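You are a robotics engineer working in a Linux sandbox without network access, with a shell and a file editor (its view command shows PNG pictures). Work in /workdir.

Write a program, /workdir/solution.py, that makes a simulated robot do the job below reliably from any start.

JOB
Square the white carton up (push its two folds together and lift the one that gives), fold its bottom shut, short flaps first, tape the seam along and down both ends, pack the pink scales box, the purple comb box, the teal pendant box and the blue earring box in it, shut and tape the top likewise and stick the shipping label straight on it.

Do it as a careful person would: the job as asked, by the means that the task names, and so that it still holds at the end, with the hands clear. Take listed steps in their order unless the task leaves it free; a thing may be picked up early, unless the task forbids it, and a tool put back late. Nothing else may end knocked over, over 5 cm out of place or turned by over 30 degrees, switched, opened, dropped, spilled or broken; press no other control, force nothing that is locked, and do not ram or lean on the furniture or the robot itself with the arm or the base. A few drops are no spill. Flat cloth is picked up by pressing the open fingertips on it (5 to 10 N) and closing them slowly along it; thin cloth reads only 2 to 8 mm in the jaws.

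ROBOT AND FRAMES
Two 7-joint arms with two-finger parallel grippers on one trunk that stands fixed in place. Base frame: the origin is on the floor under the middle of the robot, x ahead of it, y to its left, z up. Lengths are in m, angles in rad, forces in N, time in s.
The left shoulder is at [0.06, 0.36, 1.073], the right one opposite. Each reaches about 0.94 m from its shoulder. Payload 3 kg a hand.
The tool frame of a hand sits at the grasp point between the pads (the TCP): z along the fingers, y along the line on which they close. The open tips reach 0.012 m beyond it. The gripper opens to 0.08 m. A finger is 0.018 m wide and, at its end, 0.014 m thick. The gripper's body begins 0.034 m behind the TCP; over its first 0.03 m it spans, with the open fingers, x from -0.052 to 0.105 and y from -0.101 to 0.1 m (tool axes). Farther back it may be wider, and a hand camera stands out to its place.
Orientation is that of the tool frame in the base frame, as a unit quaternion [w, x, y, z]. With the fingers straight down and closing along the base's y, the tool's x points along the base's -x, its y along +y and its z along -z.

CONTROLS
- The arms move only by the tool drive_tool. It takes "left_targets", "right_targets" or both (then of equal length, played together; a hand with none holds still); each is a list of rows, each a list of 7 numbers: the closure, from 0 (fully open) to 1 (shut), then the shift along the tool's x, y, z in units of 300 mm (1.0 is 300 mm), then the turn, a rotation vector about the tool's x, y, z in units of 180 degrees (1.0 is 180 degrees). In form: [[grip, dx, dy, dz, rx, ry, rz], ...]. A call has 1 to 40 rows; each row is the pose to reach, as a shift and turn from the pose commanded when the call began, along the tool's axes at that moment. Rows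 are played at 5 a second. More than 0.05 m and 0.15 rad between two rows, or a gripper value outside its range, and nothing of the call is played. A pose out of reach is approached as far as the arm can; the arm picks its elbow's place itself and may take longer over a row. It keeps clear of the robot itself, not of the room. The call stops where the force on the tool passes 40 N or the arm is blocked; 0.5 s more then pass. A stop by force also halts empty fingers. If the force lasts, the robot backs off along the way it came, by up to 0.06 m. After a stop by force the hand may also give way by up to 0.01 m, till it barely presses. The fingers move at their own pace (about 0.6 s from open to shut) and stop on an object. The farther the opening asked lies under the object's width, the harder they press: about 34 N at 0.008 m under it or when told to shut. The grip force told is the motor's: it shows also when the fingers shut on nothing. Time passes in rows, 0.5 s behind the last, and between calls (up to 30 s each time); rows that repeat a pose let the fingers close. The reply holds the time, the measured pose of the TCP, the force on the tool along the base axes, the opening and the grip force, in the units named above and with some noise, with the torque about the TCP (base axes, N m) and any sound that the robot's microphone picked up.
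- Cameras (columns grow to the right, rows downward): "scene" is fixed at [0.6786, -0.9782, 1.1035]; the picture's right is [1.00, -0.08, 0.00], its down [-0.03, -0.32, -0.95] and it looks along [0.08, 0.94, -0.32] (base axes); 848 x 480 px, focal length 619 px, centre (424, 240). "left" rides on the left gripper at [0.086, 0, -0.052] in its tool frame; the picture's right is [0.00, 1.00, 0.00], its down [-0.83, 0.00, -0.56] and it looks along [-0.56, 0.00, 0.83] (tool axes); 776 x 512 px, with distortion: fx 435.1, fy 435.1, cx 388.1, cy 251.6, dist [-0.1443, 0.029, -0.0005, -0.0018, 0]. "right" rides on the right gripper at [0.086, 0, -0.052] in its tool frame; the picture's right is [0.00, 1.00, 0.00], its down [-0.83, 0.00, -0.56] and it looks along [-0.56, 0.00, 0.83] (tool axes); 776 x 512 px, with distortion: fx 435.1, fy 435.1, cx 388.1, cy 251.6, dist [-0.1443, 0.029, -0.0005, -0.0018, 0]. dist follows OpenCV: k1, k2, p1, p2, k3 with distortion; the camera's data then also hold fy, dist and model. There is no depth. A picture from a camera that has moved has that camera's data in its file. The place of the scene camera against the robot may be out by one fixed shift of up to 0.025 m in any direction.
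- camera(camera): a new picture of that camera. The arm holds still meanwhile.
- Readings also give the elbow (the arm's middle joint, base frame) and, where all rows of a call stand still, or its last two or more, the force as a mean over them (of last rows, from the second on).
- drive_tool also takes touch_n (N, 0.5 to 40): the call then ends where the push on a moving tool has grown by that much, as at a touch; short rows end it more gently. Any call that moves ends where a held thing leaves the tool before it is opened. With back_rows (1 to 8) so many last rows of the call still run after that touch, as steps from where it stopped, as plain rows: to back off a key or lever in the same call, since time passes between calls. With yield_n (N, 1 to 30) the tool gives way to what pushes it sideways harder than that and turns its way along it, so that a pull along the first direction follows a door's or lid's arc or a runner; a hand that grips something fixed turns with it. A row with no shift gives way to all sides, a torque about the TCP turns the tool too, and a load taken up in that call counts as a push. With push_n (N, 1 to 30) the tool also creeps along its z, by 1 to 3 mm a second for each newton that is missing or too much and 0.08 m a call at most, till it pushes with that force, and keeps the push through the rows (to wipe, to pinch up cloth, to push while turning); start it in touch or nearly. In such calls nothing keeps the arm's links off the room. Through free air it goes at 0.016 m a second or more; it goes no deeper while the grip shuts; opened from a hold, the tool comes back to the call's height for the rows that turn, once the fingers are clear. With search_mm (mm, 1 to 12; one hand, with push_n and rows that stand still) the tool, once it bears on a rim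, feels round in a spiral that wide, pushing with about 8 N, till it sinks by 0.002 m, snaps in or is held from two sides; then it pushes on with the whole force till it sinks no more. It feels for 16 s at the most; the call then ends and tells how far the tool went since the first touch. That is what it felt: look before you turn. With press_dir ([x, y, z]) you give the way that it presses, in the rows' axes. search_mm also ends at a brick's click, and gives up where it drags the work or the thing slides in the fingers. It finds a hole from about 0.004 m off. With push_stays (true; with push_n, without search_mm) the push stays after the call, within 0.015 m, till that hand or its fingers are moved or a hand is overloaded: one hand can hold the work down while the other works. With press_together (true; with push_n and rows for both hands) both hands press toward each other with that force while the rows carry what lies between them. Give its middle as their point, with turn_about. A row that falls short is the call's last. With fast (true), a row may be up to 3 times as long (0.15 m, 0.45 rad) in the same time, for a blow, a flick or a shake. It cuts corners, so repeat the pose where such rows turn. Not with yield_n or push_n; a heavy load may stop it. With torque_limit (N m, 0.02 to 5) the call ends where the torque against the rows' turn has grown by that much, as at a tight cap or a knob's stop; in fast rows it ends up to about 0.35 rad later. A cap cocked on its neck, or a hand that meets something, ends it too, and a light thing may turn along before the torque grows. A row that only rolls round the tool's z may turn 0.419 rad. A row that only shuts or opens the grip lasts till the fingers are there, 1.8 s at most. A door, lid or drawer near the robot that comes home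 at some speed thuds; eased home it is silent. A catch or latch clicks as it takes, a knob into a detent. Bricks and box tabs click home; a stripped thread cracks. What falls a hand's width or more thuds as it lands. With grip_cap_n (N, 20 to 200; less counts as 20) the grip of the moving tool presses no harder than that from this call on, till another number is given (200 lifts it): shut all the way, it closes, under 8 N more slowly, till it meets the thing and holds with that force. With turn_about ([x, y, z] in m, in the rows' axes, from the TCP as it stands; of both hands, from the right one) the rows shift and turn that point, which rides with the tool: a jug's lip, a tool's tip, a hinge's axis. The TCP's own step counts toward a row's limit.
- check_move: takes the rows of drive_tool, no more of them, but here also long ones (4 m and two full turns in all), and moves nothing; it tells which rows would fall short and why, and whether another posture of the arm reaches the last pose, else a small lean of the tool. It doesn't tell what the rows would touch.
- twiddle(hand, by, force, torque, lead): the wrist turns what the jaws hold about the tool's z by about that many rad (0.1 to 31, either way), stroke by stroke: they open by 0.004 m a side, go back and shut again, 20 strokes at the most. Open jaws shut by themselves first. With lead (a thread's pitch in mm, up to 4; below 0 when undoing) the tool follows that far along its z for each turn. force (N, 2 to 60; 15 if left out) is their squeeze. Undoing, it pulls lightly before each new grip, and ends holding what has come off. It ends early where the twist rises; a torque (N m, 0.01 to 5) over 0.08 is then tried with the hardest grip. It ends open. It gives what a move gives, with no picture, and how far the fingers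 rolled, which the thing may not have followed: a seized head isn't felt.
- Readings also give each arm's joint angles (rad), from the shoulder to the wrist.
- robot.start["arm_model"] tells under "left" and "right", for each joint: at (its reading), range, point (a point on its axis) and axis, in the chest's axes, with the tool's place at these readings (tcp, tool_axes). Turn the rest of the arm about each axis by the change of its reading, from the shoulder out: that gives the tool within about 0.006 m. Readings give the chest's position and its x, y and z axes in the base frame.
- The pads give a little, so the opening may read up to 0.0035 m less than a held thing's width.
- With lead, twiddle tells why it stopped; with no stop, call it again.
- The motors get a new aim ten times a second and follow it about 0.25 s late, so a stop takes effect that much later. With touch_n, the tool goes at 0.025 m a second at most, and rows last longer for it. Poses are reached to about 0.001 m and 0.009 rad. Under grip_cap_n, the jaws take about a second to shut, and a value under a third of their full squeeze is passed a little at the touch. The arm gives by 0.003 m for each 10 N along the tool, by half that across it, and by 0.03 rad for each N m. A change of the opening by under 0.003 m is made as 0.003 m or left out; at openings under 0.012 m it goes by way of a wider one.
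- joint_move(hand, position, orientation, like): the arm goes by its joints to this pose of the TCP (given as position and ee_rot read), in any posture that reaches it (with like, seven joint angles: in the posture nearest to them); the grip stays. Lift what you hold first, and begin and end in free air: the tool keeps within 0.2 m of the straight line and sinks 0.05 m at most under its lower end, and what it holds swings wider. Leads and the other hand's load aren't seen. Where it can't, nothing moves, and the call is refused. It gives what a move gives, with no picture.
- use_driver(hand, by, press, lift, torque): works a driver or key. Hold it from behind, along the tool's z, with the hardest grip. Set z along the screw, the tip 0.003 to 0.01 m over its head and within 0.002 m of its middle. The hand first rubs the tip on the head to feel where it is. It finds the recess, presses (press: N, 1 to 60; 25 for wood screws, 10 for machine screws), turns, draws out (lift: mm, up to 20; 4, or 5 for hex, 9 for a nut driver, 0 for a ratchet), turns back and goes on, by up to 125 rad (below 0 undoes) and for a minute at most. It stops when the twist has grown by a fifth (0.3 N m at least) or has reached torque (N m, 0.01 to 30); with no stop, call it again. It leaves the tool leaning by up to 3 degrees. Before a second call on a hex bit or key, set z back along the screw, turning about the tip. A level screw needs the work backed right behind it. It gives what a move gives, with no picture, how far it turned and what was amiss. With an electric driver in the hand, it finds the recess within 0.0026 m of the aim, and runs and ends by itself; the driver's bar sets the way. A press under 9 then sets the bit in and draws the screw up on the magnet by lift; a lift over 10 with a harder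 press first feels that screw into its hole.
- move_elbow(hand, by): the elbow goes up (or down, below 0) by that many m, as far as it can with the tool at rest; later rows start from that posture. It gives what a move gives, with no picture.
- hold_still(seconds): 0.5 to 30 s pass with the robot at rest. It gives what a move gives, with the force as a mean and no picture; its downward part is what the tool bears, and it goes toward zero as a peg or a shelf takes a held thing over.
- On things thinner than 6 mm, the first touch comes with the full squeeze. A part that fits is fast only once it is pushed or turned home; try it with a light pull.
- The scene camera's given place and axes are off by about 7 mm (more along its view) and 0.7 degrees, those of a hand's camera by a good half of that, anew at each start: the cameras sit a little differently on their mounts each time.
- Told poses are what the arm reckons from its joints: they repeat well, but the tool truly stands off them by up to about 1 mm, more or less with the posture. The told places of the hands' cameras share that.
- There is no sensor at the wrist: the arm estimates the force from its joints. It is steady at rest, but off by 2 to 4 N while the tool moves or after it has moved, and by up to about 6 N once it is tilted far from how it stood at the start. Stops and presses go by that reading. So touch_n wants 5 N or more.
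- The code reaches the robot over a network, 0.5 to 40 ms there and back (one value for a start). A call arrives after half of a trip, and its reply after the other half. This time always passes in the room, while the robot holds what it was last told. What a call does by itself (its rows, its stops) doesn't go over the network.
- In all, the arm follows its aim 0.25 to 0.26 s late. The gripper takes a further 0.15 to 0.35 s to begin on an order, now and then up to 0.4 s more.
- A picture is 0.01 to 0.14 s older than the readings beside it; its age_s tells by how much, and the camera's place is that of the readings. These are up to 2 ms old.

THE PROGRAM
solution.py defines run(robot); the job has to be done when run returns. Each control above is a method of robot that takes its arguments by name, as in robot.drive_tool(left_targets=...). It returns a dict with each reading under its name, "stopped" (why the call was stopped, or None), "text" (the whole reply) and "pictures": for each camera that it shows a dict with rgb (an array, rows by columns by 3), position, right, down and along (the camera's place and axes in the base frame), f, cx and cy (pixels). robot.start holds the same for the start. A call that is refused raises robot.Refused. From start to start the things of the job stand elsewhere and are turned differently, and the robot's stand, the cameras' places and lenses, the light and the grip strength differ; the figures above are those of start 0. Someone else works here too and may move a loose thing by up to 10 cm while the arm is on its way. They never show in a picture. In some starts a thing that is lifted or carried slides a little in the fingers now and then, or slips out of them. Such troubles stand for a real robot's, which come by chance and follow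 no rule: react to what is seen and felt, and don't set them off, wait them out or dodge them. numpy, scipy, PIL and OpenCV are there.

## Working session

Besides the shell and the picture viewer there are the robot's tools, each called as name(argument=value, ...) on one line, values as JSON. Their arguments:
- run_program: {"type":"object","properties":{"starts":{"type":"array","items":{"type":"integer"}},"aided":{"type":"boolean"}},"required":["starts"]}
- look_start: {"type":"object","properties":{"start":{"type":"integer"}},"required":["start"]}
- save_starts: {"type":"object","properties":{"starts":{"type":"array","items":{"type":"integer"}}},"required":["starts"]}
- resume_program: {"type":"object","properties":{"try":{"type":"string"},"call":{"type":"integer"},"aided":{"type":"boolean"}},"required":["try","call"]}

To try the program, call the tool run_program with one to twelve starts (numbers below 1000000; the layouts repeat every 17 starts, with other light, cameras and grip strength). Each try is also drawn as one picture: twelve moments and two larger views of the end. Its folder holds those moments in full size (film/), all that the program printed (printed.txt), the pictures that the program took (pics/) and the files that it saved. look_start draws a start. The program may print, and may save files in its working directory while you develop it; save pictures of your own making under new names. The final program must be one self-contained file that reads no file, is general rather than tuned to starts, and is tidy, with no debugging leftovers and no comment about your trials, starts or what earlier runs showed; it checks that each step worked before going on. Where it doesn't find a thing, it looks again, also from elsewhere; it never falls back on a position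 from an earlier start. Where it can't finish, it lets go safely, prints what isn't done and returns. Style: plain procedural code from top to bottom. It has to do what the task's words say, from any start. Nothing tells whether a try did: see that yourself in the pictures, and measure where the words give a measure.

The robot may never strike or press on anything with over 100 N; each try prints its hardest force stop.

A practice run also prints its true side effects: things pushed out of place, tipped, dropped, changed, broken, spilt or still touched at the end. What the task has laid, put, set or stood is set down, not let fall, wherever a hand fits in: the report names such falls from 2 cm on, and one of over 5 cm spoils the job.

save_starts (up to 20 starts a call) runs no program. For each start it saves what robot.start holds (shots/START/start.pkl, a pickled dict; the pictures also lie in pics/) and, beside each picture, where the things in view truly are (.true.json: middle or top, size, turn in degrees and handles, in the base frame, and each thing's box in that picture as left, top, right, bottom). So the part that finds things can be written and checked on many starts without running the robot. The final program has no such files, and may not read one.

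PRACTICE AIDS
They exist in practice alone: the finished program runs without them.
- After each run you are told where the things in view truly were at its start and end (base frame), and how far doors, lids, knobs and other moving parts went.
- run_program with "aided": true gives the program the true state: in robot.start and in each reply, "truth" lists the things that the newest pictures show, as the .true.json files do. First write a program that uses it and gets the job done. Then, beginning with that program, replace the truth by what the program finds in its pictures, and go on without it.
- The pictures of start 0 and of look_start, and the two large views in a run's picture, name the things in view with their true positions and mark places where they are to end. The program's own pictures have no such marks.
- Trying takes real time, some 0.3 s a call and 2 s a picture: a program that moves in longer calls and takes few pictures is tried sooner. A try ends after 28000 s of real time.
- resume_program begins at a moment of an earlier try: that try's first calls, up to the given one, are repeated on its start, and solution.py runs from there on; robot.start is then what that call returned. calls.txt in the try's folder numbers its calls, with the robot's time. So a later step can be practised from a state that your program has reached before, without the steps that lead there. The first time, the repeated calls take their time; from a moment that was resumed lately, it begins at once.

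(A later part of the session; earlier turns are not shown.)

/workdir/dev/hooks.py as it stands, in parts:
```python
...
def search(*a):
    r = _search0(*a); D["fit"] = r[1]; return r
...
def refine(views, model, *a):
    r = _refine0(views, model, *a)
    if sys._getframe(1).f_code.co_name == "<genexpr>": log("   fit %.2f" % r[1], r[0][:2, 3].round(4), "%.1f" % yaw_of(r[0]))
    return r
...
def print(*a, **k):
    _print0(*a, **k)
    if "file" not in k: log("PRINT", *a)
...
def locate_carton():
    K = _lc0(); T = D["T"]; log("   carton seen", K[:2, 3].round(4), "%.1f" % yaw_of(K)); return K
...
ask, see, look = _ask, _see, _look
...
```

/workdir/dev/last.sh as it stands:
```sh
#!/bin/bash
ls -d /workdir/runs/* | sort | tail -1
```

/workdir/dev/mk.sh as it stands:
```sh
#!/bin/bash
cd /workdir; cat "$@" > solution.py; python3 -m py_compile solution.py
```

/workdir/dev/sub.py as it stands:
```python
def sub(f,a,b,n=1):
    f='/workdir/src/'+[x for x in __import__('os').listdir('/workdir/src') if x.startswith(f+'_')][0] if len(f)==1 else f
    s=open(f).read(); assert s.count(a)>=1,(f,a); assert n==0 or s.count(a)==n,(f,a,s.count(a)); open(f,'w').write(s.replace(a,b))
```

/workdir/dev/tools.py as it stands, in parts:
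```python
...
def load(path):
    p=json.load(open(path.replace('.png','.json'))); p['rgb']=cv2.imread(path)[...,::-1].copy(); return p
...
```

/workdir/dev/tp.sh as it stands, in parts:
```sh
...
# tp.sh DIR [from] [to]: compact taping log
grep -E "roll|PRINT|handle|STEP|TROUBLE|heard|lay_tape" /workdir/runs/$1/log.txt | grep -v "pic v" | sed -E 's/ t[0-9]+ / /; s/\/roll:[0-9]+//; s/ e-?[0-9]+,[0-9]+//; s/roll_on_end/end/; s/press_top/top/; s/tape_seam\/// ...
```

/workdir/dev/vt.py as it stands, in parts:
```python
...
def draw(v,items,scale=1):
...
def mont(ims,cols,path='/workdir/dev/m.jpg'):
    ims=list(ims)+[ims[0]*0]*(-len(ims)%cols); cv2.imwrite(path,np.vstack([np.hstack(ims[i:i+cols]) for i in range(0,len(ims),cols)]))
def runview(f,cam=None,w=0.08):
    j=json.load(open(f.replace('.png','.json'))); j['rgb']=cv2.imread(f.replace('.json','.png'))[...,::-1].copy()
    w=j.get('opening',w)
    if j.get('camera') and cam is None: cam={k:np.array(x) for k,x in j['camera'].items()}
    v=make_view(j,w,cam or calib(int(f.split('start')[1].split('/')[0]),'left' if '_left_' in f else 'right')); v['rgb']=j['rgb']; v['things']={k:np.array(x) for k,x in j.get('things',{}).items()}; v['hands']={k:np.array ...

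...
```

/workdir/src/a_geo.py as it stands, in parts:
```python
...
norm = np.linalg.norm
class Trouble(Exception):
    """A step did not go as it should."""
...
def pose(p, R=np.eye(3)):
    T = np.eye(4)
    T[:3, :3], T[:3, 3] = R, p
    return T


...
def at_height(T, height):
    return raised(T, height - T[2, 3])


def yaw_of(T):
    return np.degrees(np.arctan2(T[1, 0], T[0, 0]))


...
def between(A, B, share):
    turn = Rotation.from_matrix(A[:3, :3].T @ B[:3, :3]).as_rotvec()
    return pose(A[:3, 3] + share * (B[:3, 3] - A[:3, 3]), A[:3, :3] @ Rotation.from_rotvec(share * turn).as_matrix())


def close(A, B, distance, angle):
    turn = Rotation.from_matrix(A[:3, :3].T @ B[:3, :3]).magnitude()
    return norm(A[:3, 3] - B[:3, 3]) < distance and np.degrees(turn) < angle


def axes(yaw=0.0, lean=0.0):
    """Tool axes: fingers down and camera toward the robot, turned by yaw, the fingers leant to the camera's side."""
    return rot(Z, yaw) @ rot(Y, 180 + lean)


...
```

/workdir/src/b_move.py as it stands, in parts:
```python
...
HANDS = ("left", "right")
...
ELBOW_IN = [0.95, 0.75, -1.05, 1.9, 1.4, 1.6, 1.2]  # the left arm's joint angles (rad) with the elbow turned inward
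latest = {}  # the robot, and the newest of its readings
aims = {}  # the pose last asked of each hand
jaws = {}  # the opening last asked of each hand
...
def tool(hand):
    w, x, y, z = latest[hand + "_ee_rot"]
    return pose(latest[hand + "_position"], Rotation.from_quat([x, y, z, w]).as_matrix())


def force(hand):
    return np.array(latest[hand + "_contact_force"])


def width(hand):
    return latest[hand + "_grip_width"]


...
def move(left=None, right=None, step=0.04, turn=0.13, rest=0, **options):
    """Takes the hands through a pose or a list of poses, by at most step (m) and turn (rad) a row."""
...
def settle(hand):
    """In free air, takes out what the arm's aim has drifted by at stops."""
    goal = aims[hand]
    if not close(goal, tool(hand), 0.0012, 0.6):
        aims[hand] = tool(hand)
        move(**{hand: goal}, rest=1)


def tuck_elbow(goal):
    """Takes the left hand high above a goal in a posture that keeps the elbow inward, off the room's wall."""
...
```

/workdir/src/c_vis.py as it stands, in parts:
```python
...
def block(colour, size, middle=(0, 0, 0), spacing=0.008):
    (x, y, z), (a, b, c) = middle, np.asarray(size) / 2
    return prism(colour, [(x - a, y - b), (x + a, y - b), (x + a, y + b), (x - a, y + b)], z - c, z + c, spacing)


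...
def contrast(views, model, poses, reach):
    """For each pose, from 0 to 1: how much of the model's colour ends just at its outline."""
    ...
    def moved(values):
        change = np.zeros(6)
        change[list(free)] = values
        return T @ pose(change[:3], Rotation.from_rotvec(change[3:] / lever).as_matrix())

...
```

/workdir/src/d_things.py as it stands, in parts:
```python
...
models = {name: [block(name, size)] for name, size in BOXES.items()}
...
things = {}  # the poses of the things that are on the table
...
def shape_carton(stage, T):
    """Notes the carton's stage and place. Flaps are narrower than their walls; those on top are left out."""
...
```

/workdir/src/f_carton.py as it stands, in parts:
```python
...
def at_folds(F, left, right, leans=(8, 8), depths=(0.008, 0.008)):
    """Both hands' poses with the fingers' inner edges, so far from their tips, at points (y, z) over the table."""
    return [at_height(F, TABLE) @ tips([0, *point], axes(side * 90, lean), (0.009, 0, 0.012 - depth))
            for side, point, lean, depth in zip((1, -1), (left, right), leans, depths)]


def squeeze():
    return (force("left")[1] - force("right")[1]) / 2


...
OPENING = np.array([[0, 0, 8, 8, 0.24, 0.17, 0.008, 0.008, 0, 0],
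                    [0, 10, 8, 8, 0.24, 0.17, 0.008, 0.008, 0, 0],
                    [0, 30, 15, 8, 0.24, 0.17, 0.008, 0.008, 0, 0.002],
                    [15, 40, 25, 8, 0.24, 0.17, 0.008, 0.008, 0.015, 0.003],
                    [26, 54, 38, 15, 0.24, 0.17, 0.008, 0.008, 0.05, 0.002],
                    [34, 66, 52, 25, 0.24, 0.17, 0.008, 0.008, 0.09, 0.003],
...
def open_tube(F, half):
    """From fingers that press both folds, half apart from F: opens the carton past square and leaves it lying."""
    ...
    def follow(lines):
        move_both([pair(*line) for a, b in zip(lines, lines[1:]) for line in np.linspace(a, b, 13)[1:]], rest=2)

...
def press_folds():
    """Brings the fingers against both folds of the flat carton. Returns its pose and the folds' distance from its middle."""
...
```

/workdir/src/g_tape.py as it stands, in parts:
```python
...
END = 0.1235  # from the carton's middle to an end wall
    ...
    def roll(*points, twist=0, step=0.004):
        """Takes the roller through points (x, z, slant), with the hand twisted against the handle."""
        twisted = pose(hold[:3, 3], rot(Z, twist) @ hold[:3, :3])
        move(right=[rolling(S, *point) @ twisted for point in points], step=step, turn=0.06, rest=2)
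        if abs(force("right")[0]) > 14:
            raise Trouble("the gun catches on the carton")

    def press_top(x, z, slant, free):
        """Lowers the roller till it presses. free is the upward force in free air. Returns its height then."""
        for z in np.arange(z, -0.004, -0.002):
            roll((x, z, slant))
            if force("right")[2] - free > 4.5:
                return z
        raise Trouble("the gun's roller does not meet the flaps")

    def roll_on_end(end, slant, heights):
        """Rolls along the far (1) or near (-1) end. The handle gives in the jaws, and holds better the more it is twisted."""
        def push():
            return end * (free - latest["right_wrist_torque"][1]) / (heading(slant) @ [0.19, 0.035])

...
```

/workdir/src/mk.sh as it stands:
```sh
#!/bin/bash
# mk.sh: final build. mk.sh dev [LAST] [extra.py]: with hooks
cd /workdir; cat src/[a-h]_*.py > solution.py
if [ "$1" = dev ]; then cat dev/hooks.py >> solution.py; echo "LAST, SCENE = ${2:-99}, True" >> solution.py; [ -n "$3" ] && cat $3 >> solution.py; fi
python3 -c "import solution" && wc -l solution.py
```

resume_program(try="075_start13", call=39, aided=true)

```text
start 13: the program crashed; ended at 99 s after 20 calls; force stops 1, the hardest at 57 N; side effects: parcel back is still touched; parcel left is still touched; picture: runs/080_start13/film.png
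truly, at the start (base frame, m): white carton middle [0.725, -0.165, 0.742], turned -90.0 degrees; pink scales box middle [0.59, 0.014, 0.756], turned 118.0 degrees; white carton inside top [0.68, -0.165, 0.828], turned -90.0 degrees; purple comb box middle [0.746, 0.038, 0.752], turned 99.0 degrees; teal pendant box middle [0.628, 0.268, 0.754], turned -136.0 degrees; blue earring box middle [0.609, 0.157, 0.755], turned -46.0 degrees; shipping label middle [0.83, 0.07, 0.815], turned -90.0 degrees; white carton back bottom flap middle [0.631, -0.335, 0.752], turned to 0.0 degrees (shut 90.0, open 0.0); white carton back wall middle [0.725, -0.335, 0.752], turned to 178.0 degrees (shut 90.0, open 0.0); white carton right bottom flap middle [0.635, -0.37, 0.745], turned to -0.0 degrees (shut 90.0, open 0.0); white carton front bottom flap middle [0.631, -0.165, 0.742], turned to 0.0 degrees (shut 90.0, open 0.0); white carton right wall middle [0.725, -0.371, 0.745], turned to 2.0 degrees (shut 90.0, open 0.0); white carton left bottom flap middle [0.635, -0.13, 0.749], turned to 0.0 degrees (shut 90.0, open 0.0); label feeder middle [0.856, 0.07, 0.777], turned -90.0 degrees; white carton left wall middle [0.725, -0.13, 0.749], turned to 2.0 degrees (shut 90.0, open 0.0); white carton back top flap middle [0.819, -0.335, 0.752], turned to 0.0 degrees (shut 90.0, open 0.0)
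truly, at the end (base frame, m): pink scales box middle [0.61, 0.072, 0.756], turned 147.0 degrees; white carton inside top [0.605, -0.151, 0.829], turned -90.0 degrees; purple comb box middle [0.746, 0.038, 0.752], turned 99.0 degrees; teal pendant box middle [0.628, 0.268, 0.754], turned -136.0 degrees; blue earring box middle [0.609, 0.157, 0.755], turned -46.0 degrees; shipping label middle [0.83, 0.07, 0.815], turned -90.0 degrees; white carton left wall middle [0.65, -0.115, 0.749], turned to 2.0 degrees (shut 90.0, open 0.0); white carton right wall middle [0.649, -0.356, 0.744], turned to 2.0 degrees (shut 90.0, open 0.0); white carton left top flap middle [0.74, -0.116, 0.749], turned to 0.0 degrees (shut 90.0, open 0.0); white carton left bottom flap middle [0.56, -0.115, 0.749], turned to 0.0 degrees (shut 90.0, open 0.0); white carton back wall middle [0.65, -0.32, 0.751], turned to 178.0 degrees (shut 90.0, open 0.0); white carton right bottom flap middle [0.56, -0.355, 0.744], turned to -0.0 degrees (shut 90.0, open 0.0); white carton front bottom flap middle [0.556, -0.15, 0.742], turned to 0.0 degrees (shut 90.0, open 0.0); white carton back bottom flap middle [0.556, -0.32, 0.751], turned to 0.0 degrees (shut 90.0, open 0.0); white carton back top flap middle [0.743, -0.321, 0.751], turned to 0.0 degrees (shut 90.0, open 0.0); teal tape gun middle [0.733, -0.576, 0.769], turned 2.0 degrees
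truly, parts that move: white carton back bottom flap turns from 90 (shut) to 0 (open) degrees: 0 at the start, 0 to 0 on the way, 0 at the end; white carton back wall turns from 90 (shut) to 0 (open) degrees: 178 at the start, 178 to 178 on the way, 178 at the end; white carton right bottom flap turns from 90 (shut) to 0 (open) degrees: -0 at the start, -0 to -0 on the way, -0 at the end; white carton front bottom flap turns from 90 (shut) to 0 (open) degrees: 0 at the start, 0 to 0 on the way, 0 at the end; white carton right wall turns from 90 (shut) to 0 (open) degrees: 2 at the start, 2 to 2 on the way, 2 at the end; white carton left bottom flap turns from 90 (shut) to 0 (open) degrees: 0 at the start, 0 to 0 on the way, 0 at the end; white carton left wall turns from 90 (shut) to 0 (open) degrees: 2 at the start, 2 to 2 on the way, 2 at the end; white carton back top flap turns from 90 (shut) to 0 (open) degrees: 0 at the start, 0 to 0 on the way, 0 at the end
Traceback (most recent call last):
  File "solution.py", line 1348, in run
    go(10, 8, rl, zl, zr); go(0, 8, rl, zl, zr)
                           ~~^^^^^^^^^^^^^^^^^^
  File "solution.py", line 1340, in go
    move(*at_folds(F, corner + [0.24 + slack, zl], corner + (0.17 + 2 * half - 0.41) * heading(180 - short) + [-slack, zr], (ll, rl)), rest=2)
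    ~~~~^^^^^^^^^^^^^^^^^^^^^^^^^^^^^^^^^^^^^^^^^^^^^^^^^^^^^^^^^^^^^^^^^^^^^^^^^^^^^^^^^^^^^^^^^^^^^^^^^^^^^^^^^^^^^^^^^^^^^^^^^^^^^^^^^^^^^^
  File "solution.py", line 159, in move
    return drive({hand: path + path[-1:] * rest for hand, path in paths.items()}, **options)
  File "solution.py", line 145, in drive
    raise Trouble(f"the arm stopped: {stop or 'a pose is out of reach'}")
<run_path>.Trouble: the arm stopped: stopped in row 3 (right hand): the force on the tool passed its limit at 57 N (the readings are from after the stop); the commanded pose is now the measured one
```

```bash
cd /workdir && grep "^      S" $(dev/last.sh)/log.txt
```

```text
      S 0 8 8 0 0 10.4 [2.0, 178.0] 0.7528 0.7534
      S 0 8 8 0.003 0 0.6 [2.0, 178.0] 0.7541 0.7534
      S 0 8 8 0.003 0 10.2 [2.0, 178.0] 0.7554 0.7534
      S 4 8 8 0.003 0 10.0 [2.0, 178.0] 0.7555 0.7618
      S 8 8 8 0.003 0 8.1 [2.0, 178.0] 0.7569 0.7735
      S 12 8 8 0.003 0 8.0 [2.0, 178.0] 0.7571 0.7838
      S 16 8 8 0.003 0 8.9 [2.0, 178.0] 0.7572 0.7949
      S 20 8 8 0.003 0 9.7 [2.0, 178.0] 0.7575 0.806
      S 10 8 8 0.003 0 4.0 [2.0, 178.0] 0.7574 0.7786
      S 0 8 8 0.003 0 2.0 [2.0, 178.0] 0.7572 0.7536
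      S 0 8 8 0 0 3.2 [2.0, 178.0] 0.7569 0.7536
      S 0 8 8 0 0.006 -2.2 [2.0, 178.0] 0.757 0.7567
      S 0 8 8 0 0.006 3.0 [2.0, 178.0] 0.7569 0.757
      S 4 8 8 0 0.006 2.9 [2.0, 178.0] 0.7569 0.768
      S 8 8 8 0 0.006 2.5 [2.0, 178.0] 0.7569 0.7792
      S 12 8 8 0 0.006 3.2 [2.0, 178.0] 0.7569 0.7907
      S 16 8 8 0 0.006 2.8 [2.0, 178.0] 0.7569 0.802
      S 20 8 8 0 0.006 2.5 [2.0, 178.0] 0.7569 0.8123
      S 10 8 8 0 0.006 2.3 [2.0, 178.0] 0.7569 0.7854
```

```bash
cd /workdir; for d in runs/075_start{2,6}; do grep -E "STEP|^     = C" $d/log.txt | grep -B1 -E "STEP" | cut -c1-150; grep "^     = C" $d/log.txt | tail -1; done
```

```text
#### STEP 0 find the things at call 0 t0 real 0
--
     = C[.714 -.199 .742] y-104.0 t0 lw=2
#### STEP 1 square the carton up at call 6 t5 real 36
--
     = C[.644 -.051 .876] y-180.0 t90 lw=90
#### STEP 2 fold the bottom shut at call 56 t128 real 155
--
     = C[.636 -.052 .876] y-179.0 t90 Bb=46 fb=46 lb=93 lw=92 rb=90
#### STEP 3 tape the bottom at call 74 t171 real 192
--
     = C[.639 -.053 .876] y-180.0 t90 Bb=89 fb=90 lb=93 lw=92 rb=90
#### STEP 4 turn the carton over at call 166 t375 real 442
--
     = C[.647 -.049 .792] y0.0 t89 Bb=89 fb=90 rb=90
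#### STEP 5 pack the boxes at call 198 t433 real 496
--
     = C[.647 -.05 .794] y0.0 t91 Bb=89 fb=90 lw=92 rb=90
#### STEP 6 fold the top shut at call 284 t612 real 658
--
     = C[.648 -.051 .794] y0.0 t90 Bb=90 Bt=46 fb=90 ft=45 lt=91 lw=92 rt=93; blue[.645 -.103 .815] y-90.0 t0
#### STEP 7 tape the top at call 304 t665 real 712
--
     = C[.649 -.051 .792] y1.0 t90 Bt=90 ft=90 lt=91 lw=92 rt=93
#### STEP 8 stick the label on at call 491 t1060 real 1215
     = C[.645 -.052 .792] y1.0 t90 Bt=90 ft=90 lt=91 lw=92 rt=92
#### STEP 0 find the things at call 0 t0 real 0
--
     = C[.716 -.161 .742] y-72.0 t0 lw=2
#### STEP 1 square the carton up at call 6 t4 real 37
--
     = C[.644 -.051 .876] y-180.0 t90 lw=89
#### STEP 2 fold the bottom shut at call 134 t270 real 259
--
     = C[.637 -.054 .876] y-179.0 t90 Bb=45 fb=45 lb=93 lw=92 rb=89
#### STEP 3 tape the bottom at call 152 t315 real 295
--
     = C[.643 -.052 .876] y180.0 t90 Bb=89 fb=90 lb=93 rb=90
#### STEP 4 turn the carton over at call 338 t716 real 769
--
     = C[.645 -.048 .792] y1.0 t89 Bb=89 fb=90 rb=90
#### STEP 5 pack the boxes at call 369 t772 real 822
--
     = C[.646 -.05 .795] y1.0 t91 Bb=89 fb=90 lw=92 rb=90
#### STEP 6 fold the top shut at call 462 t973 real 973
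--
     = C[.645 -.049 .792] y1.0 t89 Bb=89 Bt=46 fb=90 ft=46 lt=91 lw=92 rt=95
#### STEP 7 tape the top at call 482 t1026 real 1014
--
     = C[.645 -.049 .793] y1.0 t90 Bt=90 ft=90 lt=91 lw=92 rt=95
#### STEP 8 stick the label on at call 576 t1232 real 1259
     = C[.639 -.051 .793] y1.0 t90 Bt=90 ft=90 lt=91 lw=92 rt=94
```

View /workdir/runs/075_start2/film.png

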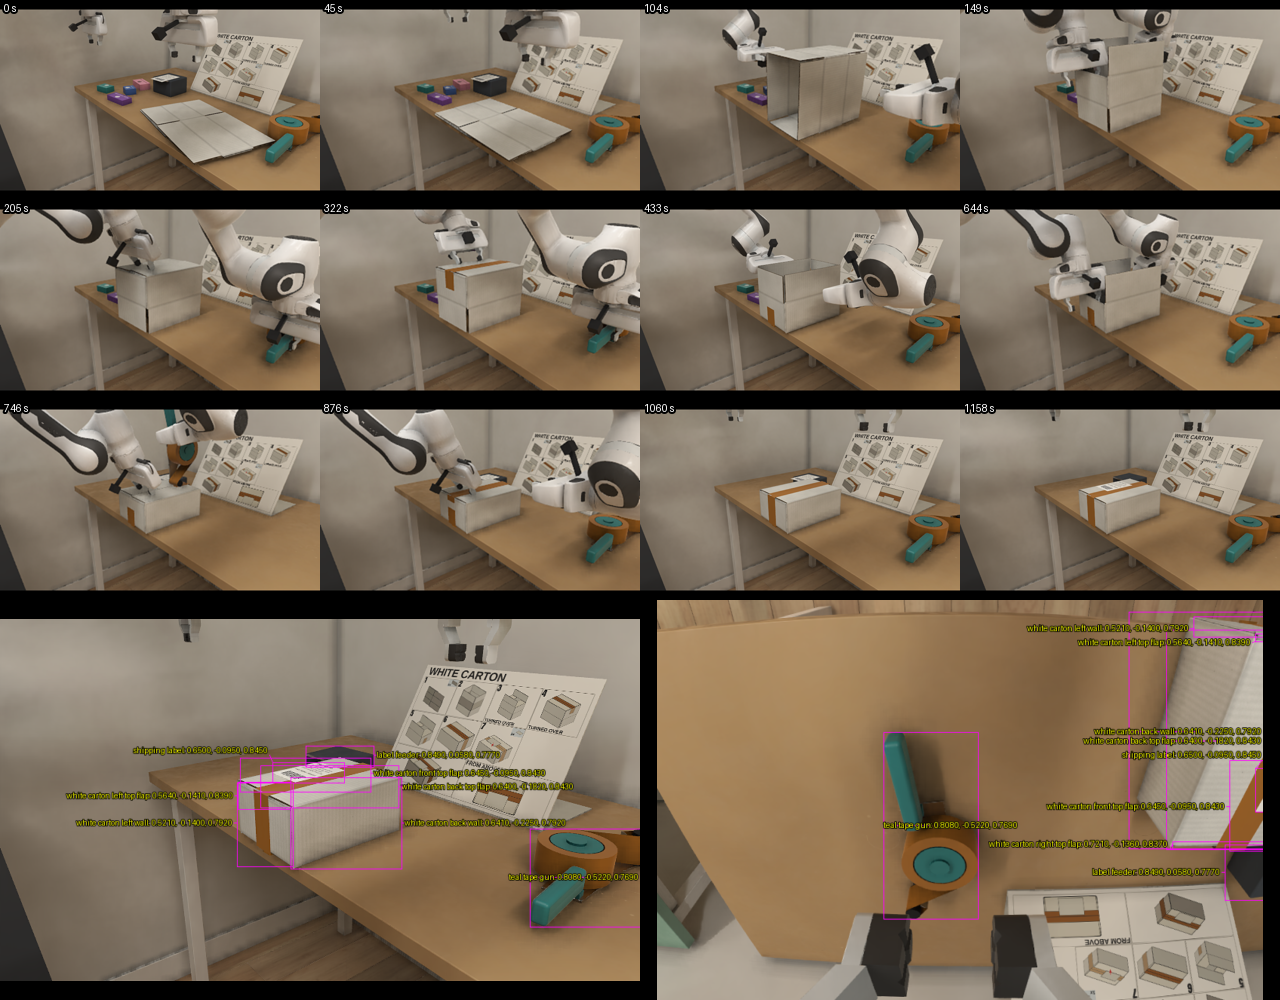

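```bash
cd /workdir && cat > dev/e1.py <<'E'
from sub import sub
# --- opening the tube
sub('f', '''OPENING = np.array([[0, 0, 8, 8, 0.24, 0.17, 0.008, 0.008, 0, 0],
                    [0, 10, 8, 8, 0.24, 0.17, 0.008, 0.008, 0, 0],
                    [0, 30, 15, 8, 0.24, 0.17, 0.008, 0.008, 0, 0.002],
                    [15, 40, 25, 8,''', '''OPENING = np.array([[0, 0, 8, -12, 0.24, 0.17, 0.008, 0.008, 0, 0],
                    [0, 20, 8, -12, 0.24, 0.17, 0.008, 0.008, 0, 0],
                    [0, 33, 12, -8, 0.24, 0.17, 0.008, 0.008, 0, 0.001],
                    [15, 40, 25, 8,''')
sub('f', 'def at_folds(F, left, right, leans=(8, 8), depths=(0.008, 0.008)):', 'def at_folds(F, left, right, leans=(8, -12), depths=(0.008, 0.008)):')
sub('f', '''    """From fingers that press both folds, half apart from F: opens the carton past square and leaves it lying."""''',
'''    """With fingers pressing both folds, half from F, opens the carton past square and leaves it lying. False if it stays flat."""''')
sub('f', '''    follow(OPENING[:8])
''', '''    before = squeeze()
    follow(OPENING[:3])
    if squeeze() > before + 6:
        follow(OPENING[2::-1])
        move(*at_folds(F, (0.215, 0.012), (-0.215, 0.012)), step=0.004)
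        return False
    follow(OPENING[2:8])
''')
sub('f', '''    shape_carton("lying", F @ pose([0, half - 0.1945, 0]))
''', '''    shape_carton("lying", F @ pose([0, half - 0.1945, 0]))
    return True
''')
sub('f', '''    F, half = press_folds()
    open_tube(F, half)
    locate_carton()
''', '''    if not any(open_tube(*press_folds()) for _ in range(4)):
        raise Trouble("neither fold gives")
    locate_carton()
''')
# --- elbow
sub('b', '''    if latest["left_elbow"][1] > 0.3 or not close(aims["left"], goal, 0.25, 45):
        move(left=at_height(aims["left"], max(1.08, aims["left"][2, 3])))
        T = at_height(goal, 1.08)
        x, y, z, w = Rotation.from_matrix(T[:3, :3]).as_quat()
        ask("joint_move", hand="left", position=T[:3, 3].tolist(), orientation=[w, x, y, z], like=ELBOW_IN)
        aims["left"] = tool("left")
''', '''    if latest["left_elbow"][1] < 0.3 and close(aims["left"], goal, 0.25, 45):
        return
    move(left=at_height(aims["left"], max(1.08, aims["left"][2, 3])))
    T = at_height(goal, 1.08)
    x, y, z, w = Rotation.from_matrix(T[:3, :3]).as_quat()
    for _ in range(4):
        try:
            ask("joint_move", hand="left", position=T[:3, 3].tolist(), orientation=[w, x, y, z], like=ELBOW_IN)
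            aims["left"] = tool("left")
            return
        except Trouble:  # there is no way from here, so part of it is gone by the tool
            move(left=between(aims["left"], T, 0.3))
''')
# --- fits
sub('c', '''    fine = max(0.0003, 0.003 * min(''', '''    fine = max(reach / 10, 0.003 * min(''')
sub('c', '''contrast(views, model, moved(best)[None], 2 * fine)[0]''', '''contrast(views, model, moved(best)[None], fine + max(fine, 0.0015))[0]''')
sub('d', '''"blue": (0.055, 0.05, 0.03)}''', '''"blue": (0.052, 0.052, 0.03)}''')
sub('d', '''    spread, step = {"gun": (180, 0.008), "label": (60, 0.008), "carton": (45, 0.012)}.get(name, (90, 0.008))
''', '''    spread, step = {"gun": 180, "label": 60, "carton": 45, "blue": 45}.get(name, 90), 0.012 if name == "carton" else 0.008
''')
sub('e', '''    for yaw in yaw_of(B) + np.arange(-360, 361, 180):''', '''    for yaw in yaw_of(B) + np.arange(-360, 361, 90 if name == "blue" else 180):''')
# --- tape
sub('g', '''                if twist > 22 or (push() > 4.3 and (end < 0 or "rip" in sounds)):''', '''                if twist > 15 or push() > 4.3:''')
sub('g', '''    roll((END + 0.02, -0.05, 2), step=0.02)
    settle("right")
    x, _ = roll_on_end(1, 2, np.linspace(-0.05, 0, 5))
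    roll((x + 0.003, 0, 2), (x + 0.003, 0.022, 6), (END - 0.008, 0.026, 15))
    free = force("right")[2]
    z = press_top(END - 0.008, 0.024, 15, free)
    hold, z = pose((0.008 - z) * X) @ hold, 0.008  # the height of the touch tells how far the gun has crept in the jaws
    roll((0.07, z, 15))
''', '''    roll((END + 0.022, -0.05, -6), step=0.02)
    settle("right")
    held = width("right")
    x, _ = roll_on_end(1, -6, np.linspace(-0.05, -0.002, 5))
    roll((x + 0.004, 0, -6), (x + 0.004, 0.03, 4), (x - 0.024, 0.03, 15))
    free = force("right")[2]
    z = press_top(x - 0.024, 0.028, 15, free)
    hold, z = pose((0.008 - z) * X) @ hold, 0.008  # the height of the touch tells how far the gun has crept in the jaws
    roll((0.07, z, 15))
    if width("right") > held + 0.001:
        raise Trouble("the gun's roller hangs on the carton's edge")
''')
sub('g', '''((-0.003, 0.008), (-0.01, 0.006), (-0.016, 0), (-0.018, -0.008))])
    x, twist = roll_on_end(-1, 56, np.linspace(-0.008, -0.06, 5))''', '''((-0.003, 0.008), (-0.01, 0.006), (-0.016, 0), (-0.018, -0.016))])
    x, twist = roll_on_end(-1, 56, np.linspace(-0.016, -0.06, 5))''')
E
PYTHONPATH=dev python3 dev/e1.py && cat > dev/q.py <<'E'
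from vt import *
import collections
N={"pink": "pink scales box", "purple": "purple comb box", "teal": "teal pendant box", "blue": "blue earring box","gun":"teal tape gun","label":"shipping label"}
res=collections.defaultdict(list)
for f in sorted(glob.glob('runs/075_*/v*_hover.png')):
    v=runview(f); H=v['hands']['left' if '_left_' in f else 'right']
    name=min((n for n in v['things'] if n!='carton'),key=lambda n:norm(v['things'][n][:2,3]-H[:2,3]))
    t=v['truth'].get(N[name])
    if not t or norm(np.array(t['centre'])[:2]-H[:2,3])>0.1 or name=='gun' and len(res[name])>10: continue
    things[name]=v['things'][name]; ok=see(name,[v]); T=things[name]
    spread=1
    fit=refine([v],models[name],T,0.008)[1]
    res[name].append((f[9:17],ok,round(fit,2),*np.round((T[:2,3]-t['centre'][:2])*1000).astype(int).tolist(),round((yaw_of(T)-t['yaw']+45)%90-45)))
for k,r in res.items(): print(k,' '.join('%s%.2f(%d,%d,%d)'%('' if x[1] else 'FAIL',*x[2:]) for x in r))
E
cd dev && time python3 q.py
```

```text
gun 0.89(1,-1,1) 0.94(6,-3,1) 0.89(1,0,1) 0.94(0,0,1) 0.87(1,-1,1) 0.94(-1,-1,1) 0.90(-2,0,-1) 0.93(-4,0,0) 0.90(-2,0,0) 0.93(-6,0,1) 0.89(1,0,-1)
pink 0.87(0,1,0) 0.93(0,-2,0) 0.99(1,-1,0) 1.00(0,-2,0) 1.00(0,1,-1) 1.00(1,1,0) 1.00(1,0,0) 1.00(3,3,0)
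purple 0.93(1,1,0) 0.85(-1,1,0) 1.00(1,0,1) 1.00(0,-1,0) 1.00(1,1,0) 1.00(-1,-1,-1) 1.00(-1,1,0) 0.79(-2,2,0) 0.78(-2,1,0) 0.76(26,9,0) 0.77(4,1,0)
teal 0.99(1,1,0) 0.98(1,-1,1) 1.00(-1,0,-1) 0.93(2,1,-1)
blue 0.66(-2,-1,0) 0.59(0,2,0) 0.57(-1,-1,0) 0.67(0,3,0) 0.57(0,0,9) 0.45(2,6,1) 0.47(-2,-1,0) 0.46(2,7,-1) 0.56(-2,-1,0) 0.50(-1,0,6) 0.89(0,-2,0) 0.82(-1,-2,-1) 0.78(-2,0,-1) 0.69(-2,2,0) 0.95(0,-1,0) 0.69(-1,2,1) 0.96(0,-1,1) 0.70(-1,-3,-10)
label 0.80(-1,-2,-1) 0.80(-2,0,0)
real	0m19.529s
user	0m19.432s
sys	0m0.260s
```

```bash
cd /workdir && cat > dev/q.py <<'E'
from vt import *
N={"pink": "pink scales box", "purple": "purple comb box", "teal": "teal pendant box", "blue": "blue earring box","gun":"teal tape gun","label":"shipping label"}
ims=[]; out={}
for f in sorted(glob.glob('runs/075_*/v*_left_hover.png')):
    j=json.load(open(f[:-3]+'json')); H=np.array(j['hands']['left']); th={k:np.array(x) for k,x in j['things'].items()}
    name=min((n for n in th if n!='carton'),key=lambda n:norm(th[n][:2,3]-H[:2,3]))
    if name not in('blue','purple'): continue
    v=runview(f); t=v['truth'].get(N[name])
    if name=='purple':
        things[name]=th[name]; see(name,[v])
        if norm(things[name][:2,3]-t['centre'][:2])>0.01: print(f,t); ims.append(draw(v,[(models[name],things[name])]))
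        continue
    for size in ((0.055,0.05,0.03),(0.054,0.0505,0.03)):
        m=[block('blue',size,spacing=0.005)]
        T,fit=search([v],m,th[name][:3,3],0.13,yaw_of(th[name])+np.arange(-90,90,9),0.008)
        out.setdefault(size,[]).append('%.2f(%d,%d,%d)'%(fit,*np.round((T[:2,3]-t['centre'][:2])*1000),round((yaw_of(T)-t['yaw']+45)%180-45)))
for k,r in out.items(): print(k,*r)
mont(ims,1)
E
cd dev && python3 q.py
```

```text
runs/075_start6/v065_left_hover.png {'name': 'purple comb box', 'centre': [0.714, 0.157, 0.752], 'size': [0.11, 0.05, 0.024], 'yaw': -162.0, 'tilt': 0, 'foot_top_z': [0.74, 0.764]}
(0.055, 0.05, 0.03) 0.59(0,-1,0) 0.60(0,-1,0) 0.54(-3,-2,90) 0.60(0,-1,0) 0.57(0,-1,0) 0.59(-2,-1,7) 0.60(0,-1,0) 0.62(0,-1,0) 0.54(-3,-2,90) 0.61(0,-1,0) 0.96(1,-1,0) 0.97(0,-1,-1) 0.84(-1,-2,-2) 0.99(0,0,1) 1.00(0,-2,0) 0.99(0,1,1) 1.00(0,-2,-1) 0.99(0,1,1)
(0.054, 0.0505, 0.03) 0.57(-1,-1,0) 0.59(0,-1,0) 0.57(0,-1,0) 0.59(0,-1,0) 0.56(0,-1,0) 0.56(-3,-2,90) 0.59(-1,-1,0) 0.59(0,-1,0) 0.56(-1,-1,0) 0.58(-1,-1,0) 0.96(1,-1,0) 0.98(0,-1,-1) 0.84(-1,-1,-2) 0.98(-1,1,0) 1.00(0,-2,0) 0.97(-1,1,0) 1.00(0,-1,0) 0.97(-1,1,0)
```

View /workdir/dev/m.jpg

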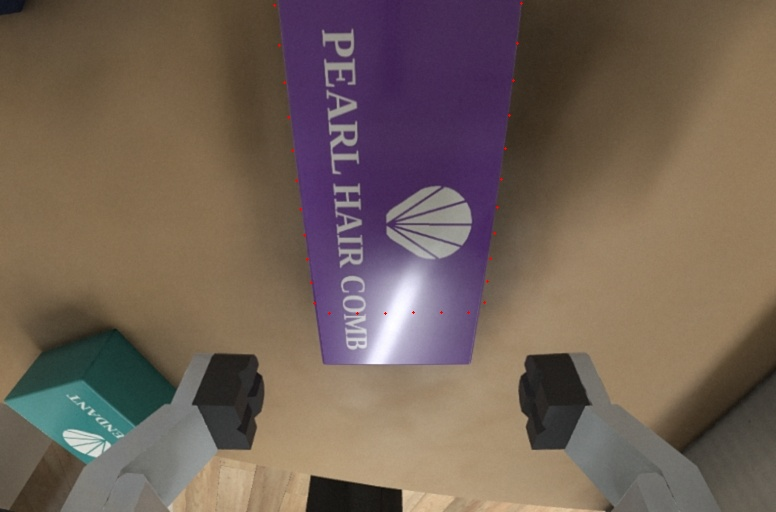

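```bash
cd /workdir && cat > dev/e1.py <<'E'
from sub import sub
sub('d', '''"blue": (0.052, 0.052, 0.03)}''', '''"blue": (0.055, 0.05, 0.03)}''')
sub('d', '''    spread, step = {"gun": 180, "label": 60, "carton": 45, "blue": 45}.get(name, 90), 0.012 if name == "carton" else 0.008
    found, fit = search(views, models[name], last[:3, 3], radius, yaw_of(last) + np.arange(-spread, spread, 9), step)
''', '''    spread, step = {"gun": (180, 0.008), "label": (60, 0.008), "carton": (45, 0.012)}.get(name, (90, 0.008))
    best = search(views, models[name], last[:3, 3], radius, yaw_of(last) + np.arange(-spread, spread, 9), step)
    unmoved = refine(views, models[name], last, step / 2)
    found, fit = unmoved if unmoved[1] > max(0.45, best[1] - 0.1) else best
''')
sub('e', '''    for yaw in yaw_of(B) + np.arange(-360, 361, 90 if name == "blue" else 180):''', '''    for yaw in yaw_of(B) + np.arange(-360, 361, 180):''')
sub('c', '''    fine = max(reach / 10, 0.003 * min(''', '''    fine = max(0.0003, 0.003 * min(''')
sub('c', '''fine + max(fine, 0.0015))[0]''', '''max(2 * fine, 0.002))[0]''')
E
PYTHONPATH=dev python3 dev/e1.py && cat > dev/q.py <<'E'
from vt import *
import collections
N={"pink": "pink scales box", "purple": "purple comb box", "teal": "teal pendant box", "blue": "blue earring box","gun":"teal tape gun","label":"shipping label"}
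res=collections.defaultdict(list)
for f in sorted(glob.glob('runs/075_*/v*_hover.png')):
    v=runview(f); H=v['hands']['left' if '_left_' in f else 'right']
    name=min((n for n in v['things'] if n!='carton'),key=lambda n:norm(v['things'][n][:2,3]-H[:2,3]))
    t=v['truth'].get(N[name])
    if not t or norm(np.array(t['centre'])[:2]-H[:2,3])>0.1 or name=='gun' and len(res[name])>20: continue
    things[name]=v['things'][name]; ok=see(name,[v]); T=things[name]
    fit=contrast([v],models[name],T[None],0.002)[0]
    res[name].append((f[9:17],ok,round(fit,2),*np.round((T[:2,3]-t['centre'][:2])*1000).astype(int).tolist(),round((yaw_of(T)-t['yaw']+45)%180-45)))
for k,r in res.items(): print(k,' '.join('%s%.2f(%d,%d,%d)'%('' if x[1] else 'FAIL',*x[2:]) for x in r))
E
cd dev && time python3 q.py; cd ..; grep -n "^46[3-5] " runs/075_start11/log.txt | cut -c1-100; cat > dev/x.py <<'E'
_run = run
def run(robot):
    latest.update(robot.start, robot=robot)
    for hand in HANDS: aims[hand], jaws[hand] = tool(hand), 0.08
    tuck_elbow(pose([0.649, 0.14, 0.93], axes(90, 85)))
    move(left=pose([0.649, 0.14, 0.93], axes(90, 85)))
E
src/mk.sh dev 99 dev/x.py
```

```text
gun 0.85(1,0,0) 0.94(0,-1,1) 0.84(1,1,0) 0.94(0,0,1) 0.85(1,0,0) 0.94(-1,-1,1) 0.86(-2,-1,0) 0.93(-4,-1,0) 0.86(-2,-1,1) 0.93(-6,0,1) 0.83(1,0,0) 0.93(0,-1,0) 0.80(1,0,1) 0.93(0,0,0) 0.82(1,1,-1) 0.93(-1,0,-1) 0.90(-1,1,0) 0.92(5,1,1) 0.89(-1,1,0) 0.90(5,2,1) 0.85(0,0,1)
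pink 0.87(0,0,0) 0.93(0,-2,0) 0.99(1,-1,0) 1.00(0,-2,0) 1.00(0,0,-1) 1.00(1,1,0) 1.00(1,0,0) 1.00(3,4,0)
purple 0.93(1,1,0) 0.86(-2,1,0) 1.00(1,0,1) 1.00(0,0,0) 1.00(1,2,0) 1.00(-1,-1,-1) 1.00(-1,1,0) 0.77(-2,2,0) 0.76(-2,1,0) 0.84(4,1,1) 0.84(4,1,1)
teal 1.00(1,1,0) 1.00(1,-1,1) 1.00(-1,-1,-1) 0.93(2,1,0)
blue 0.54(0,-1,0) 0.56(0,-1,0) 0.51(-3,-3,90) 0.56(0,-1,0) 0.53(-2,-1,90) 0.55(0,-2,0) 0.56(0,-2,0) 0.56(0,-1,0) 0.54(-2,-2,91) 0.55(0,-1,0) 0.95(1,-1,0) 0.96(1,0,1) 0.86(-1,-2,-1) 1.00(-1,1,1) 1.00(0,-2,0) 0.97(0,1,1) 1.00(-1,-1,0) 0.98(-1,-1,0)
label 0.79(-1,-2,90) 0.77(-2,0,90)
805:463 t955 park/travel:192 l[580, 220, 1085] F[0, 0, 0] T0.06 w79.8 e35,139
807:464 t956 travel/settle:177 l[580, 220, 1080] F[0, 0, 1] T0.14 w79.8 e35,139
808:465 t957 locate_carton/tuck_elbow:183 l[580, 220, 1080] F[0, 0, 1] T0.15 w79.8 e35,139
1355 solution.py
real	0m26.622s
user	0m26.548s
sys	0m0.268s
```

resume_program(try="075_start11", call=465, aided=true)

```text
start 11: the program ran to its end; ended at 976 s after 3 calls; force stops 0; side effects: parcel comb was dropped, not set down; purple comb box was let fall 19 cm into its place; picture: runs/081_start11/film.png
truly, at the start (base frame, m): white carton middle [0.712, -0.223, 0.742], turned -78.0 degrees; pink scales box middle [0.608, 0.025, 0.756], turned 180.0 degrees; white carton inside top [0.668, -0.232, 0.828], turned -78.0 degrees; purple comb box middle [0.762, 0.019, 0.752], turned 102.0 degrees; teal pendant box middle [0.609, 0.192, 0.754], turned 171.0 degrees; blue earring box middle [0.723, 0.165, 0.755], turned 167.0 degrees; shipping label middle [0.875, 0.052, 0.815], turned -106.0 degrees; white carton front bottom flap middle [0.62, -0.242, 0.742], turned to 0.0 degrees (shut 90.0,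 open 0.0); white carton left bottom flap middle [0.616, -0.207, 0.749], turned to 0.0 degrees (shut 90.0, open 0.0); white carton back bottom flap middle [0.654, -0.408, 0.752], turned to 0.0 degrees (shut 90.0, open 0.0); white carton right bottom flap middle [0.665, -0.442, 0.745], turned to -0.0 degrees (shut 90.0, open 0.0); label feeder middle [0.901, 0.045, 0.777], turned -106.0 degrees; white carton left wall middle [0.704, -0.189, 0.749], turned to 2.0 degrees (shut 90.0, open 0.0); white carton back wall middle [0.746, -0.389, 0.752], turned to 178.0 degrees (shut 90.0, open 0.0)
truly, at the end (base frame, m): white carton middle [0.648, -0.051, 0.792], turned 0.0 degrees; pink scales box middle [0.633, -0.14, 0.761], turned -90.0 degrees; white carton inside top [0.649, -0.138, 0.748], turned 0.0 degrees; purple comb box middle [0.658, -0.141, 0.788], turned -90.0 degrees; teal pendant box middle [0.609, 0.192, 0.754], turned 171.0 degrees; blue earring box middle [0.723, 0.165, 0.755], turned 167.0 degrees; shipping label middle [0.875, 0.052, 0.815], turned -106.0 degrees; teal tape gun middle [0.754, -0.624, 0.769], turned -11.0 degrees; white carton front top flap middle [0.648, -0.095, 0.843], turned to 90.3 degrees (shut 90.0, open 0.0); white carton front bottom flap middle [0.648, -0.095, 0.742], turned to 90.0 degrees (shut 90.0, open 0.0); white carton left top flap middle [0.567, -0.14, 0.838], turned to 91.6 degrees (shut 90.0, open 0.0); label feeder middle [0.901, 0.045, 0.777], turned -106.0 degrees; white carton back top flap middle [0.643, -0.182, 0.843], turned to 89.9 degrees (shut 90.0, open 0.0); white carton left wall middle [0.524, -0.139, 0.792], turned to 92.0 degrees (shut 90.0, open 0.0); white carton left bottom flap middle [0.567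, -0.14, 0.745], turned to 89.7 degrees (shut 90.0, open 0.0); white carton back bottom flap middle [0.643, -0.182, 0.742], turned to 90.0 degrees (shut 90.0, open 0.0)
truly, parts that move: white carton front bottom flap turns from 90 (shut) to 0 (open) degrees: 0 at the start, 0 to 90.3 on the way, 90 at the end; white carton left bottom flap turns from 90 (shut) to 0 (open) degrees: 0 at the start, 0 to 160.1 on the way, 89.7 at the end; white carton back bottom flap turns from 90 (shut) to 0 (open) degrees: 0 at the start, 0 to 90.3 on the way, 90 at the end; white carton right bottom flap turns from 90 (shut) to 0 (open) degrees: -0 at the start, -0 to 155.7 on the way, 89.7 at the end; white carton left wall turns from 90 (shut) to 0 (open) degrees: 2 at the start, 2 to 134.8 on the way, 92 at the end; white carton back wall turns from 90 (shut) to 0 (open) degrees: 178 at the start, 45.2 to 178 on the way, 88 at the end; white carton right wall turns from 90 (shut) to 0 (open) degrees: 2 at the start, 2 to 134.8 on the way, 92 at the end; white carton left top flap turns from 90 (shut) to 0 (open) degrees: 0 at the start, 0 to 157.4 on the way, 91.6 at the end
```

```bash
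cd /workdir && cut -c1-200 $(dev/last.sh)/log.txt | grep -v "^     ="
```

```text
1 t972 tuck_elbow:184 l[580, 220, 1080] F[0, 0, 2] T-0.09 w79.8 e35,139
2 t975 tuck_elbow:189 l[649, 140, 1080] F[2, -1, -3] T0.18 w79.8 e28,134 r[692, -630, 969] F[0, 0, -1] T-0.06 w49.8 e-41,132
3 t976 :0 l[650, 140, 930] F[2, -1, -4] T0.35 w79.8 e25,126
```

```bash
cd /workdir; sed -n '/STEP 5/,/STEP 6/p' runs/075_start11/log.txt | grep -v "pic v" | cut -c1-170 | sed -E 's/ T-?[0-9.]+ / /; s/ e-?[0-9]+,[0-9]+//; s/pack_boxes\///; s/C\[[^;]*;? ?//' | grep -v "^     = *$" | sed -n '22,125p'
```

```text
252 t528 park/travel:192 r[580, -480, 1080] F[0, 0, 0] w69.9
253 t534 locate/travel:192 l[589, 25, 980] F[1, 0, -1] w69.5
   see pink True 1.00 [0.6086 0.0239] 0.0 err [ 1 -1  0] 0 0.2s
   see purple True 0.94 [0.8236 0.2194] -106.2 err [2 1 0] -0 0.2s
   see teal True 1.00 [0.6088 0.1917] -8.2 err [0 0 0] 1 0.2s
   see blue True 0.73 [0.7242 0.1636] -11.9 err [ 1 -1  0] 1 0.2s
255 t537 drag_box/grip:169 l[590, 25, 980] F[1, 0, -1] w20.1
256 t541 hover/travel:192 l[609, 25, 824] F[0, 0, 0] w20.1
   see pink True 0.93 [0.6081 0.0232] 0.4 err [ 0 -2  0] 0 0.2s
258 t543 pick_box/drag_box:606 l[609, 24, 794] F[0, -1, 0] w20.1
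259 t545 pick_box/drag_box:607 l[609, 23, 785] F[0, -1, 0] w20.1 TOUCH
     = pink[.608 .024 .756] y180.0 t0
260 t549 pick_box/drag_box:609 l[628, 82, 785] F[-1, -2, 3] w20.1
     = pink[.627 .081 .756] y-151.0 t0
261 t550 pick_box/drag_box:611 l[627, 84, 832] F[-1, 0, -1] w20.1
     = pink[.626 .082 .756] y-151.0 t0
262 t554 locate/travel:192 l[608, 84, 980] F[1, 1, 1] w20.1
   see pink True 0.72 [0.6268 0.082 ] 29.1 err [1 0 0] 0 0.2s
264 t555 pick_box/grip:169 l[608, 84, 980] F[1, 1, 2] w71.4
265 t558 hover/travel:192 l[651, 96, 808] F[-1, 1, -1] w71.4
   see pink True 0.96 [0.6267 0.0808] 29.0 err [ 1 -1  0] 0 0.2s
267 t559 pick_box:640 l[651, 95, 798] F[-1, 1, -2] w71.4
268 t562 pick_box:641 l[651, 94, 763] F[-1, 0, 1] w71.4
269 t563 pick_box/grip:169 l[651, 95, 763] F[-1, 0, 1] w54.0
     = pink[.626 .081 .756] y-151.0 t0
270 t567 stow_box/travel:192 l[645, -111, 979] F[0, 0, -2] w54.0
     = pink[.644 -.139 .972] y-90.0 t7
271 t568 stow_box:658 l[637, -111, 960] F[-1, 0, -1] w54.0
     = pink[.636 -.139 .953] y-90.0 t7
272 t576 stow_box:659 l[638, -111, 781] F[-1, 0, -1] w54.0
     = pink[.637 -.139 .775] y-90.0 t7
273 t578 stow_box:666 l[638, -111, 770] F[0, 1, 1] w54.0 TOUCH
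     = pink[.637 -.139 .763] y-90.0 t7
274 t579 stow_box/grip:169 l[638, -111, 770] F[0, 1, 0] w67.3
     = pink[.637 -.139 .762] y-90.0 t4
275 t581 stow_box:668 l[638, -111, 960] F[-1, 0, -1] w67.3
276 t583 in_carton/travel:192 l[645, -139, 980] F[-1, 2, 0] w67.3
278 t586 locate/travel:192 l[739, 220, 980] F[-1, 0, -2] w67.3
   see purple True 1.00 [0.8224 0.2175] -106.1 err [0 0 0] -0 0.2s
   see teal False 0.00 [0.6088 0.1917] -8.2 err [0 0 0] 1 0.1s
   see blue True 0.69 [0.7245 0.16  ] -101.6 err [ 2 -5  0] 1 0.2s
280 t588 pick_box/grip:169 l[739, 220, 980] F[-1, 0, -2] w67.3
281 t593 hover/travel:192 l[814, 191, 801] F[0, 0, -1] w67.3
   see purple True 0.94 [0.8214 0.2164] -105.7 err [-1 -2  0] 0 0.2s
283 t594 pick_box:640 l[813, 190, 792] F[0, 1, -1] w67.3
284 t596 pick_box:641 l[813, 190, 756] F[0, -1, 0] w67.3
285 t598 pick_box/grip:169 l[813, 190, 756] F[0, -2, 0] w49.0
     = purple[.821 .219 .752] y74.0 t0
286 t599 stow_box/travel:192 l[813, 190, 874] F[-2, 2, 1] w17.1 stopped in row 4 (left hand): the held thing left the tool; the commanded pose is now the m
     = purple[.822 .217 .752] y74.0 t0
287 t600 grip:169 l[813, 190, 874] F[-2, 1, 0] w61.6
288 t607 in_carton/travel:192 l[646, -139, 980] F[0, 0, 0] w61.6
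290 t611 locate/travel:192 l[740, 190, 980] F[1, 2, -1] w61.6
   see purple True 1.00 [0.8229 0.2171] 74.0 err [1 0 0] 0 0.2s
   see teal False 0.00 [0.6088 0.1917] -8.2 err [0 0 0] 1 0.1s
   see blue True 0.77 [0.7272 0.1636] 167.5 err [ 4 -1  0] 0 0.2s
292 t612 pick_box/grip:169 l[740, 190, 980] F[0, 1, 0] w65.7
293 t617 hover/travel:192 l[816, 190, 801] F[-1, 1, 1] w65.7
   see purple True 0.87 [0.8223 0.2174] 74.2 err [0 0 0] 0 0.2s
295 t618 pick_box:640 l[815, 190, 792] F[1, 0, 0] w65.7
296 t621 pick_box:641 l[815, 190, 756] F[-1, 1, 0] w65.7
297 t622 pick_box/grip:169 l[815, 190, 756] F[-1, 1, 1] w49.0
298 t630 stow_box/travel:192 l[646, -111, 980] F[0, 1, 0] w49.0
     = purple[.646 -.139 .976] y-89.0 t0
299 t631 stow_box:658 l[646, -111, 960] F[0, 0, -3] w49.0
     = purple[.647 -.139 .956] y-90.0 t0
300 t638 stow_box:659 l[646, -112, 804] F[1, 0, -1] w49.0
     = purple[.646 -.139 .8] y-90.0 t0
301 t640 stow_box:666 l[645, -111, 795] F[-1, -1, -1] w49.0 TOUCH
     = purple[.645 -.139 .791] y-90.0 t0
302 t641 stow_box/grip:169 l[645, -111, 795] F[-1, -1, -1] w61.9
     = purple[.646 -.139 .789] y-90.0 t4
303 t643 stow_box:668 l[645, -111, 960] F[0, -1, 0] w61.9
304 t644 in_carton/travel:192 l[645, -139, 980] F[0, 1, 1] w61.9
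306 t648 locate/travel:192 l[589, 192, 979] F[-1, 1, 1] w61.9
   see teal True 1.00 [0.6095 0.1914] -8.2 err [ 0 -1  0] 1 0.2s
   see blue True 0.93 [0.7256 0.1647] 167.4 err [3 0 0] 0 0.2s
308 t650 pick_box/grip:169 l[589, 192, 979] F[-1, 1, 1] w66.1
309 t652 hover/travel:192 l[602, 192, 800] F[0, 1, 0] w66.1
310 t653 travel/settle:177 l[602, 192, 801] F[-1, 1, 0] w66.1
   see teal True 1.00 [0.6096 0.1912] -8.3 err [ 1 -1  0] 1 0.2s
312 t654 pick_box:640 l[602, 192, 791] F[-1, 0, 1] w66.1
313 t657 pick_box:641 l[602, 192, 756] F[-1, 0, 1] w66.1
314 t658 pick_box/grip:169 l[602, 192, 757] F[-1, 0, 1] w49.0
     = teal[.609 .191 .754] y172.0 t0
315 t662 stow_box/travel:192 l[647, -111, 980] F[-1, 2, 0] w49.0
     = teal[.646 -.119 .977] y90.0 t0
316 t663 travel/settle:177 l[646, -111, 981] F[0, 1, -1] w49.0
     = teal[.646 -.119 .978] y90.0 t0
317 t664 stow_box:658 l[646, -167, 960] F[-2, 1, 0] w49.0
     = teal[.646 -.175 .957] y90.0 t0
318 t670 stow_box:659 l[645, -167, 829] F[0, 2, -1] w49.0
     = teal[.645 -.175 .826] y90.0 t0
319 t672 stow_box:666 l[645, -167, 819] F[0, 0, 1] w49.0 TOUCH
     = pink[.637 -.139 .761] y-90.0 t4; teal[.645 -.175 .816] y90.0 t0
320 t674 stow_box/grip:169 l[645, -167, 819] F[0, 0, -1] w61.9
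     = pink[.637 -.139 .762] y-90.0 t4; teal[.645 -.175 .815] y90.0 t4
321 t676 stow_box:668 l[645, -168, 960] F[-1, 1, 1] w61.9
322 t677 in_carton/travel:192 l[644, -139, 979] F[-1, 0, 0] w61.9
323 t678 travel/settle:177 l[646, -139, 980] F[-1, 1, 0] w61.9
325 t682 locate/travel:192 l[707, 164, 980] F[2, 1, 1] w61.9
326 t682 travel/settle:177 l[705, 164, 980] F[-1, 0, -1] w61.9
   see blue True 0.68 [0.722  0.1648] 167.0 err [-1  0  0] 0 0.2s
328 t684 pick_box/grip:169 l[705, 165, 980] F[-1, 0, -1] w66.1
```

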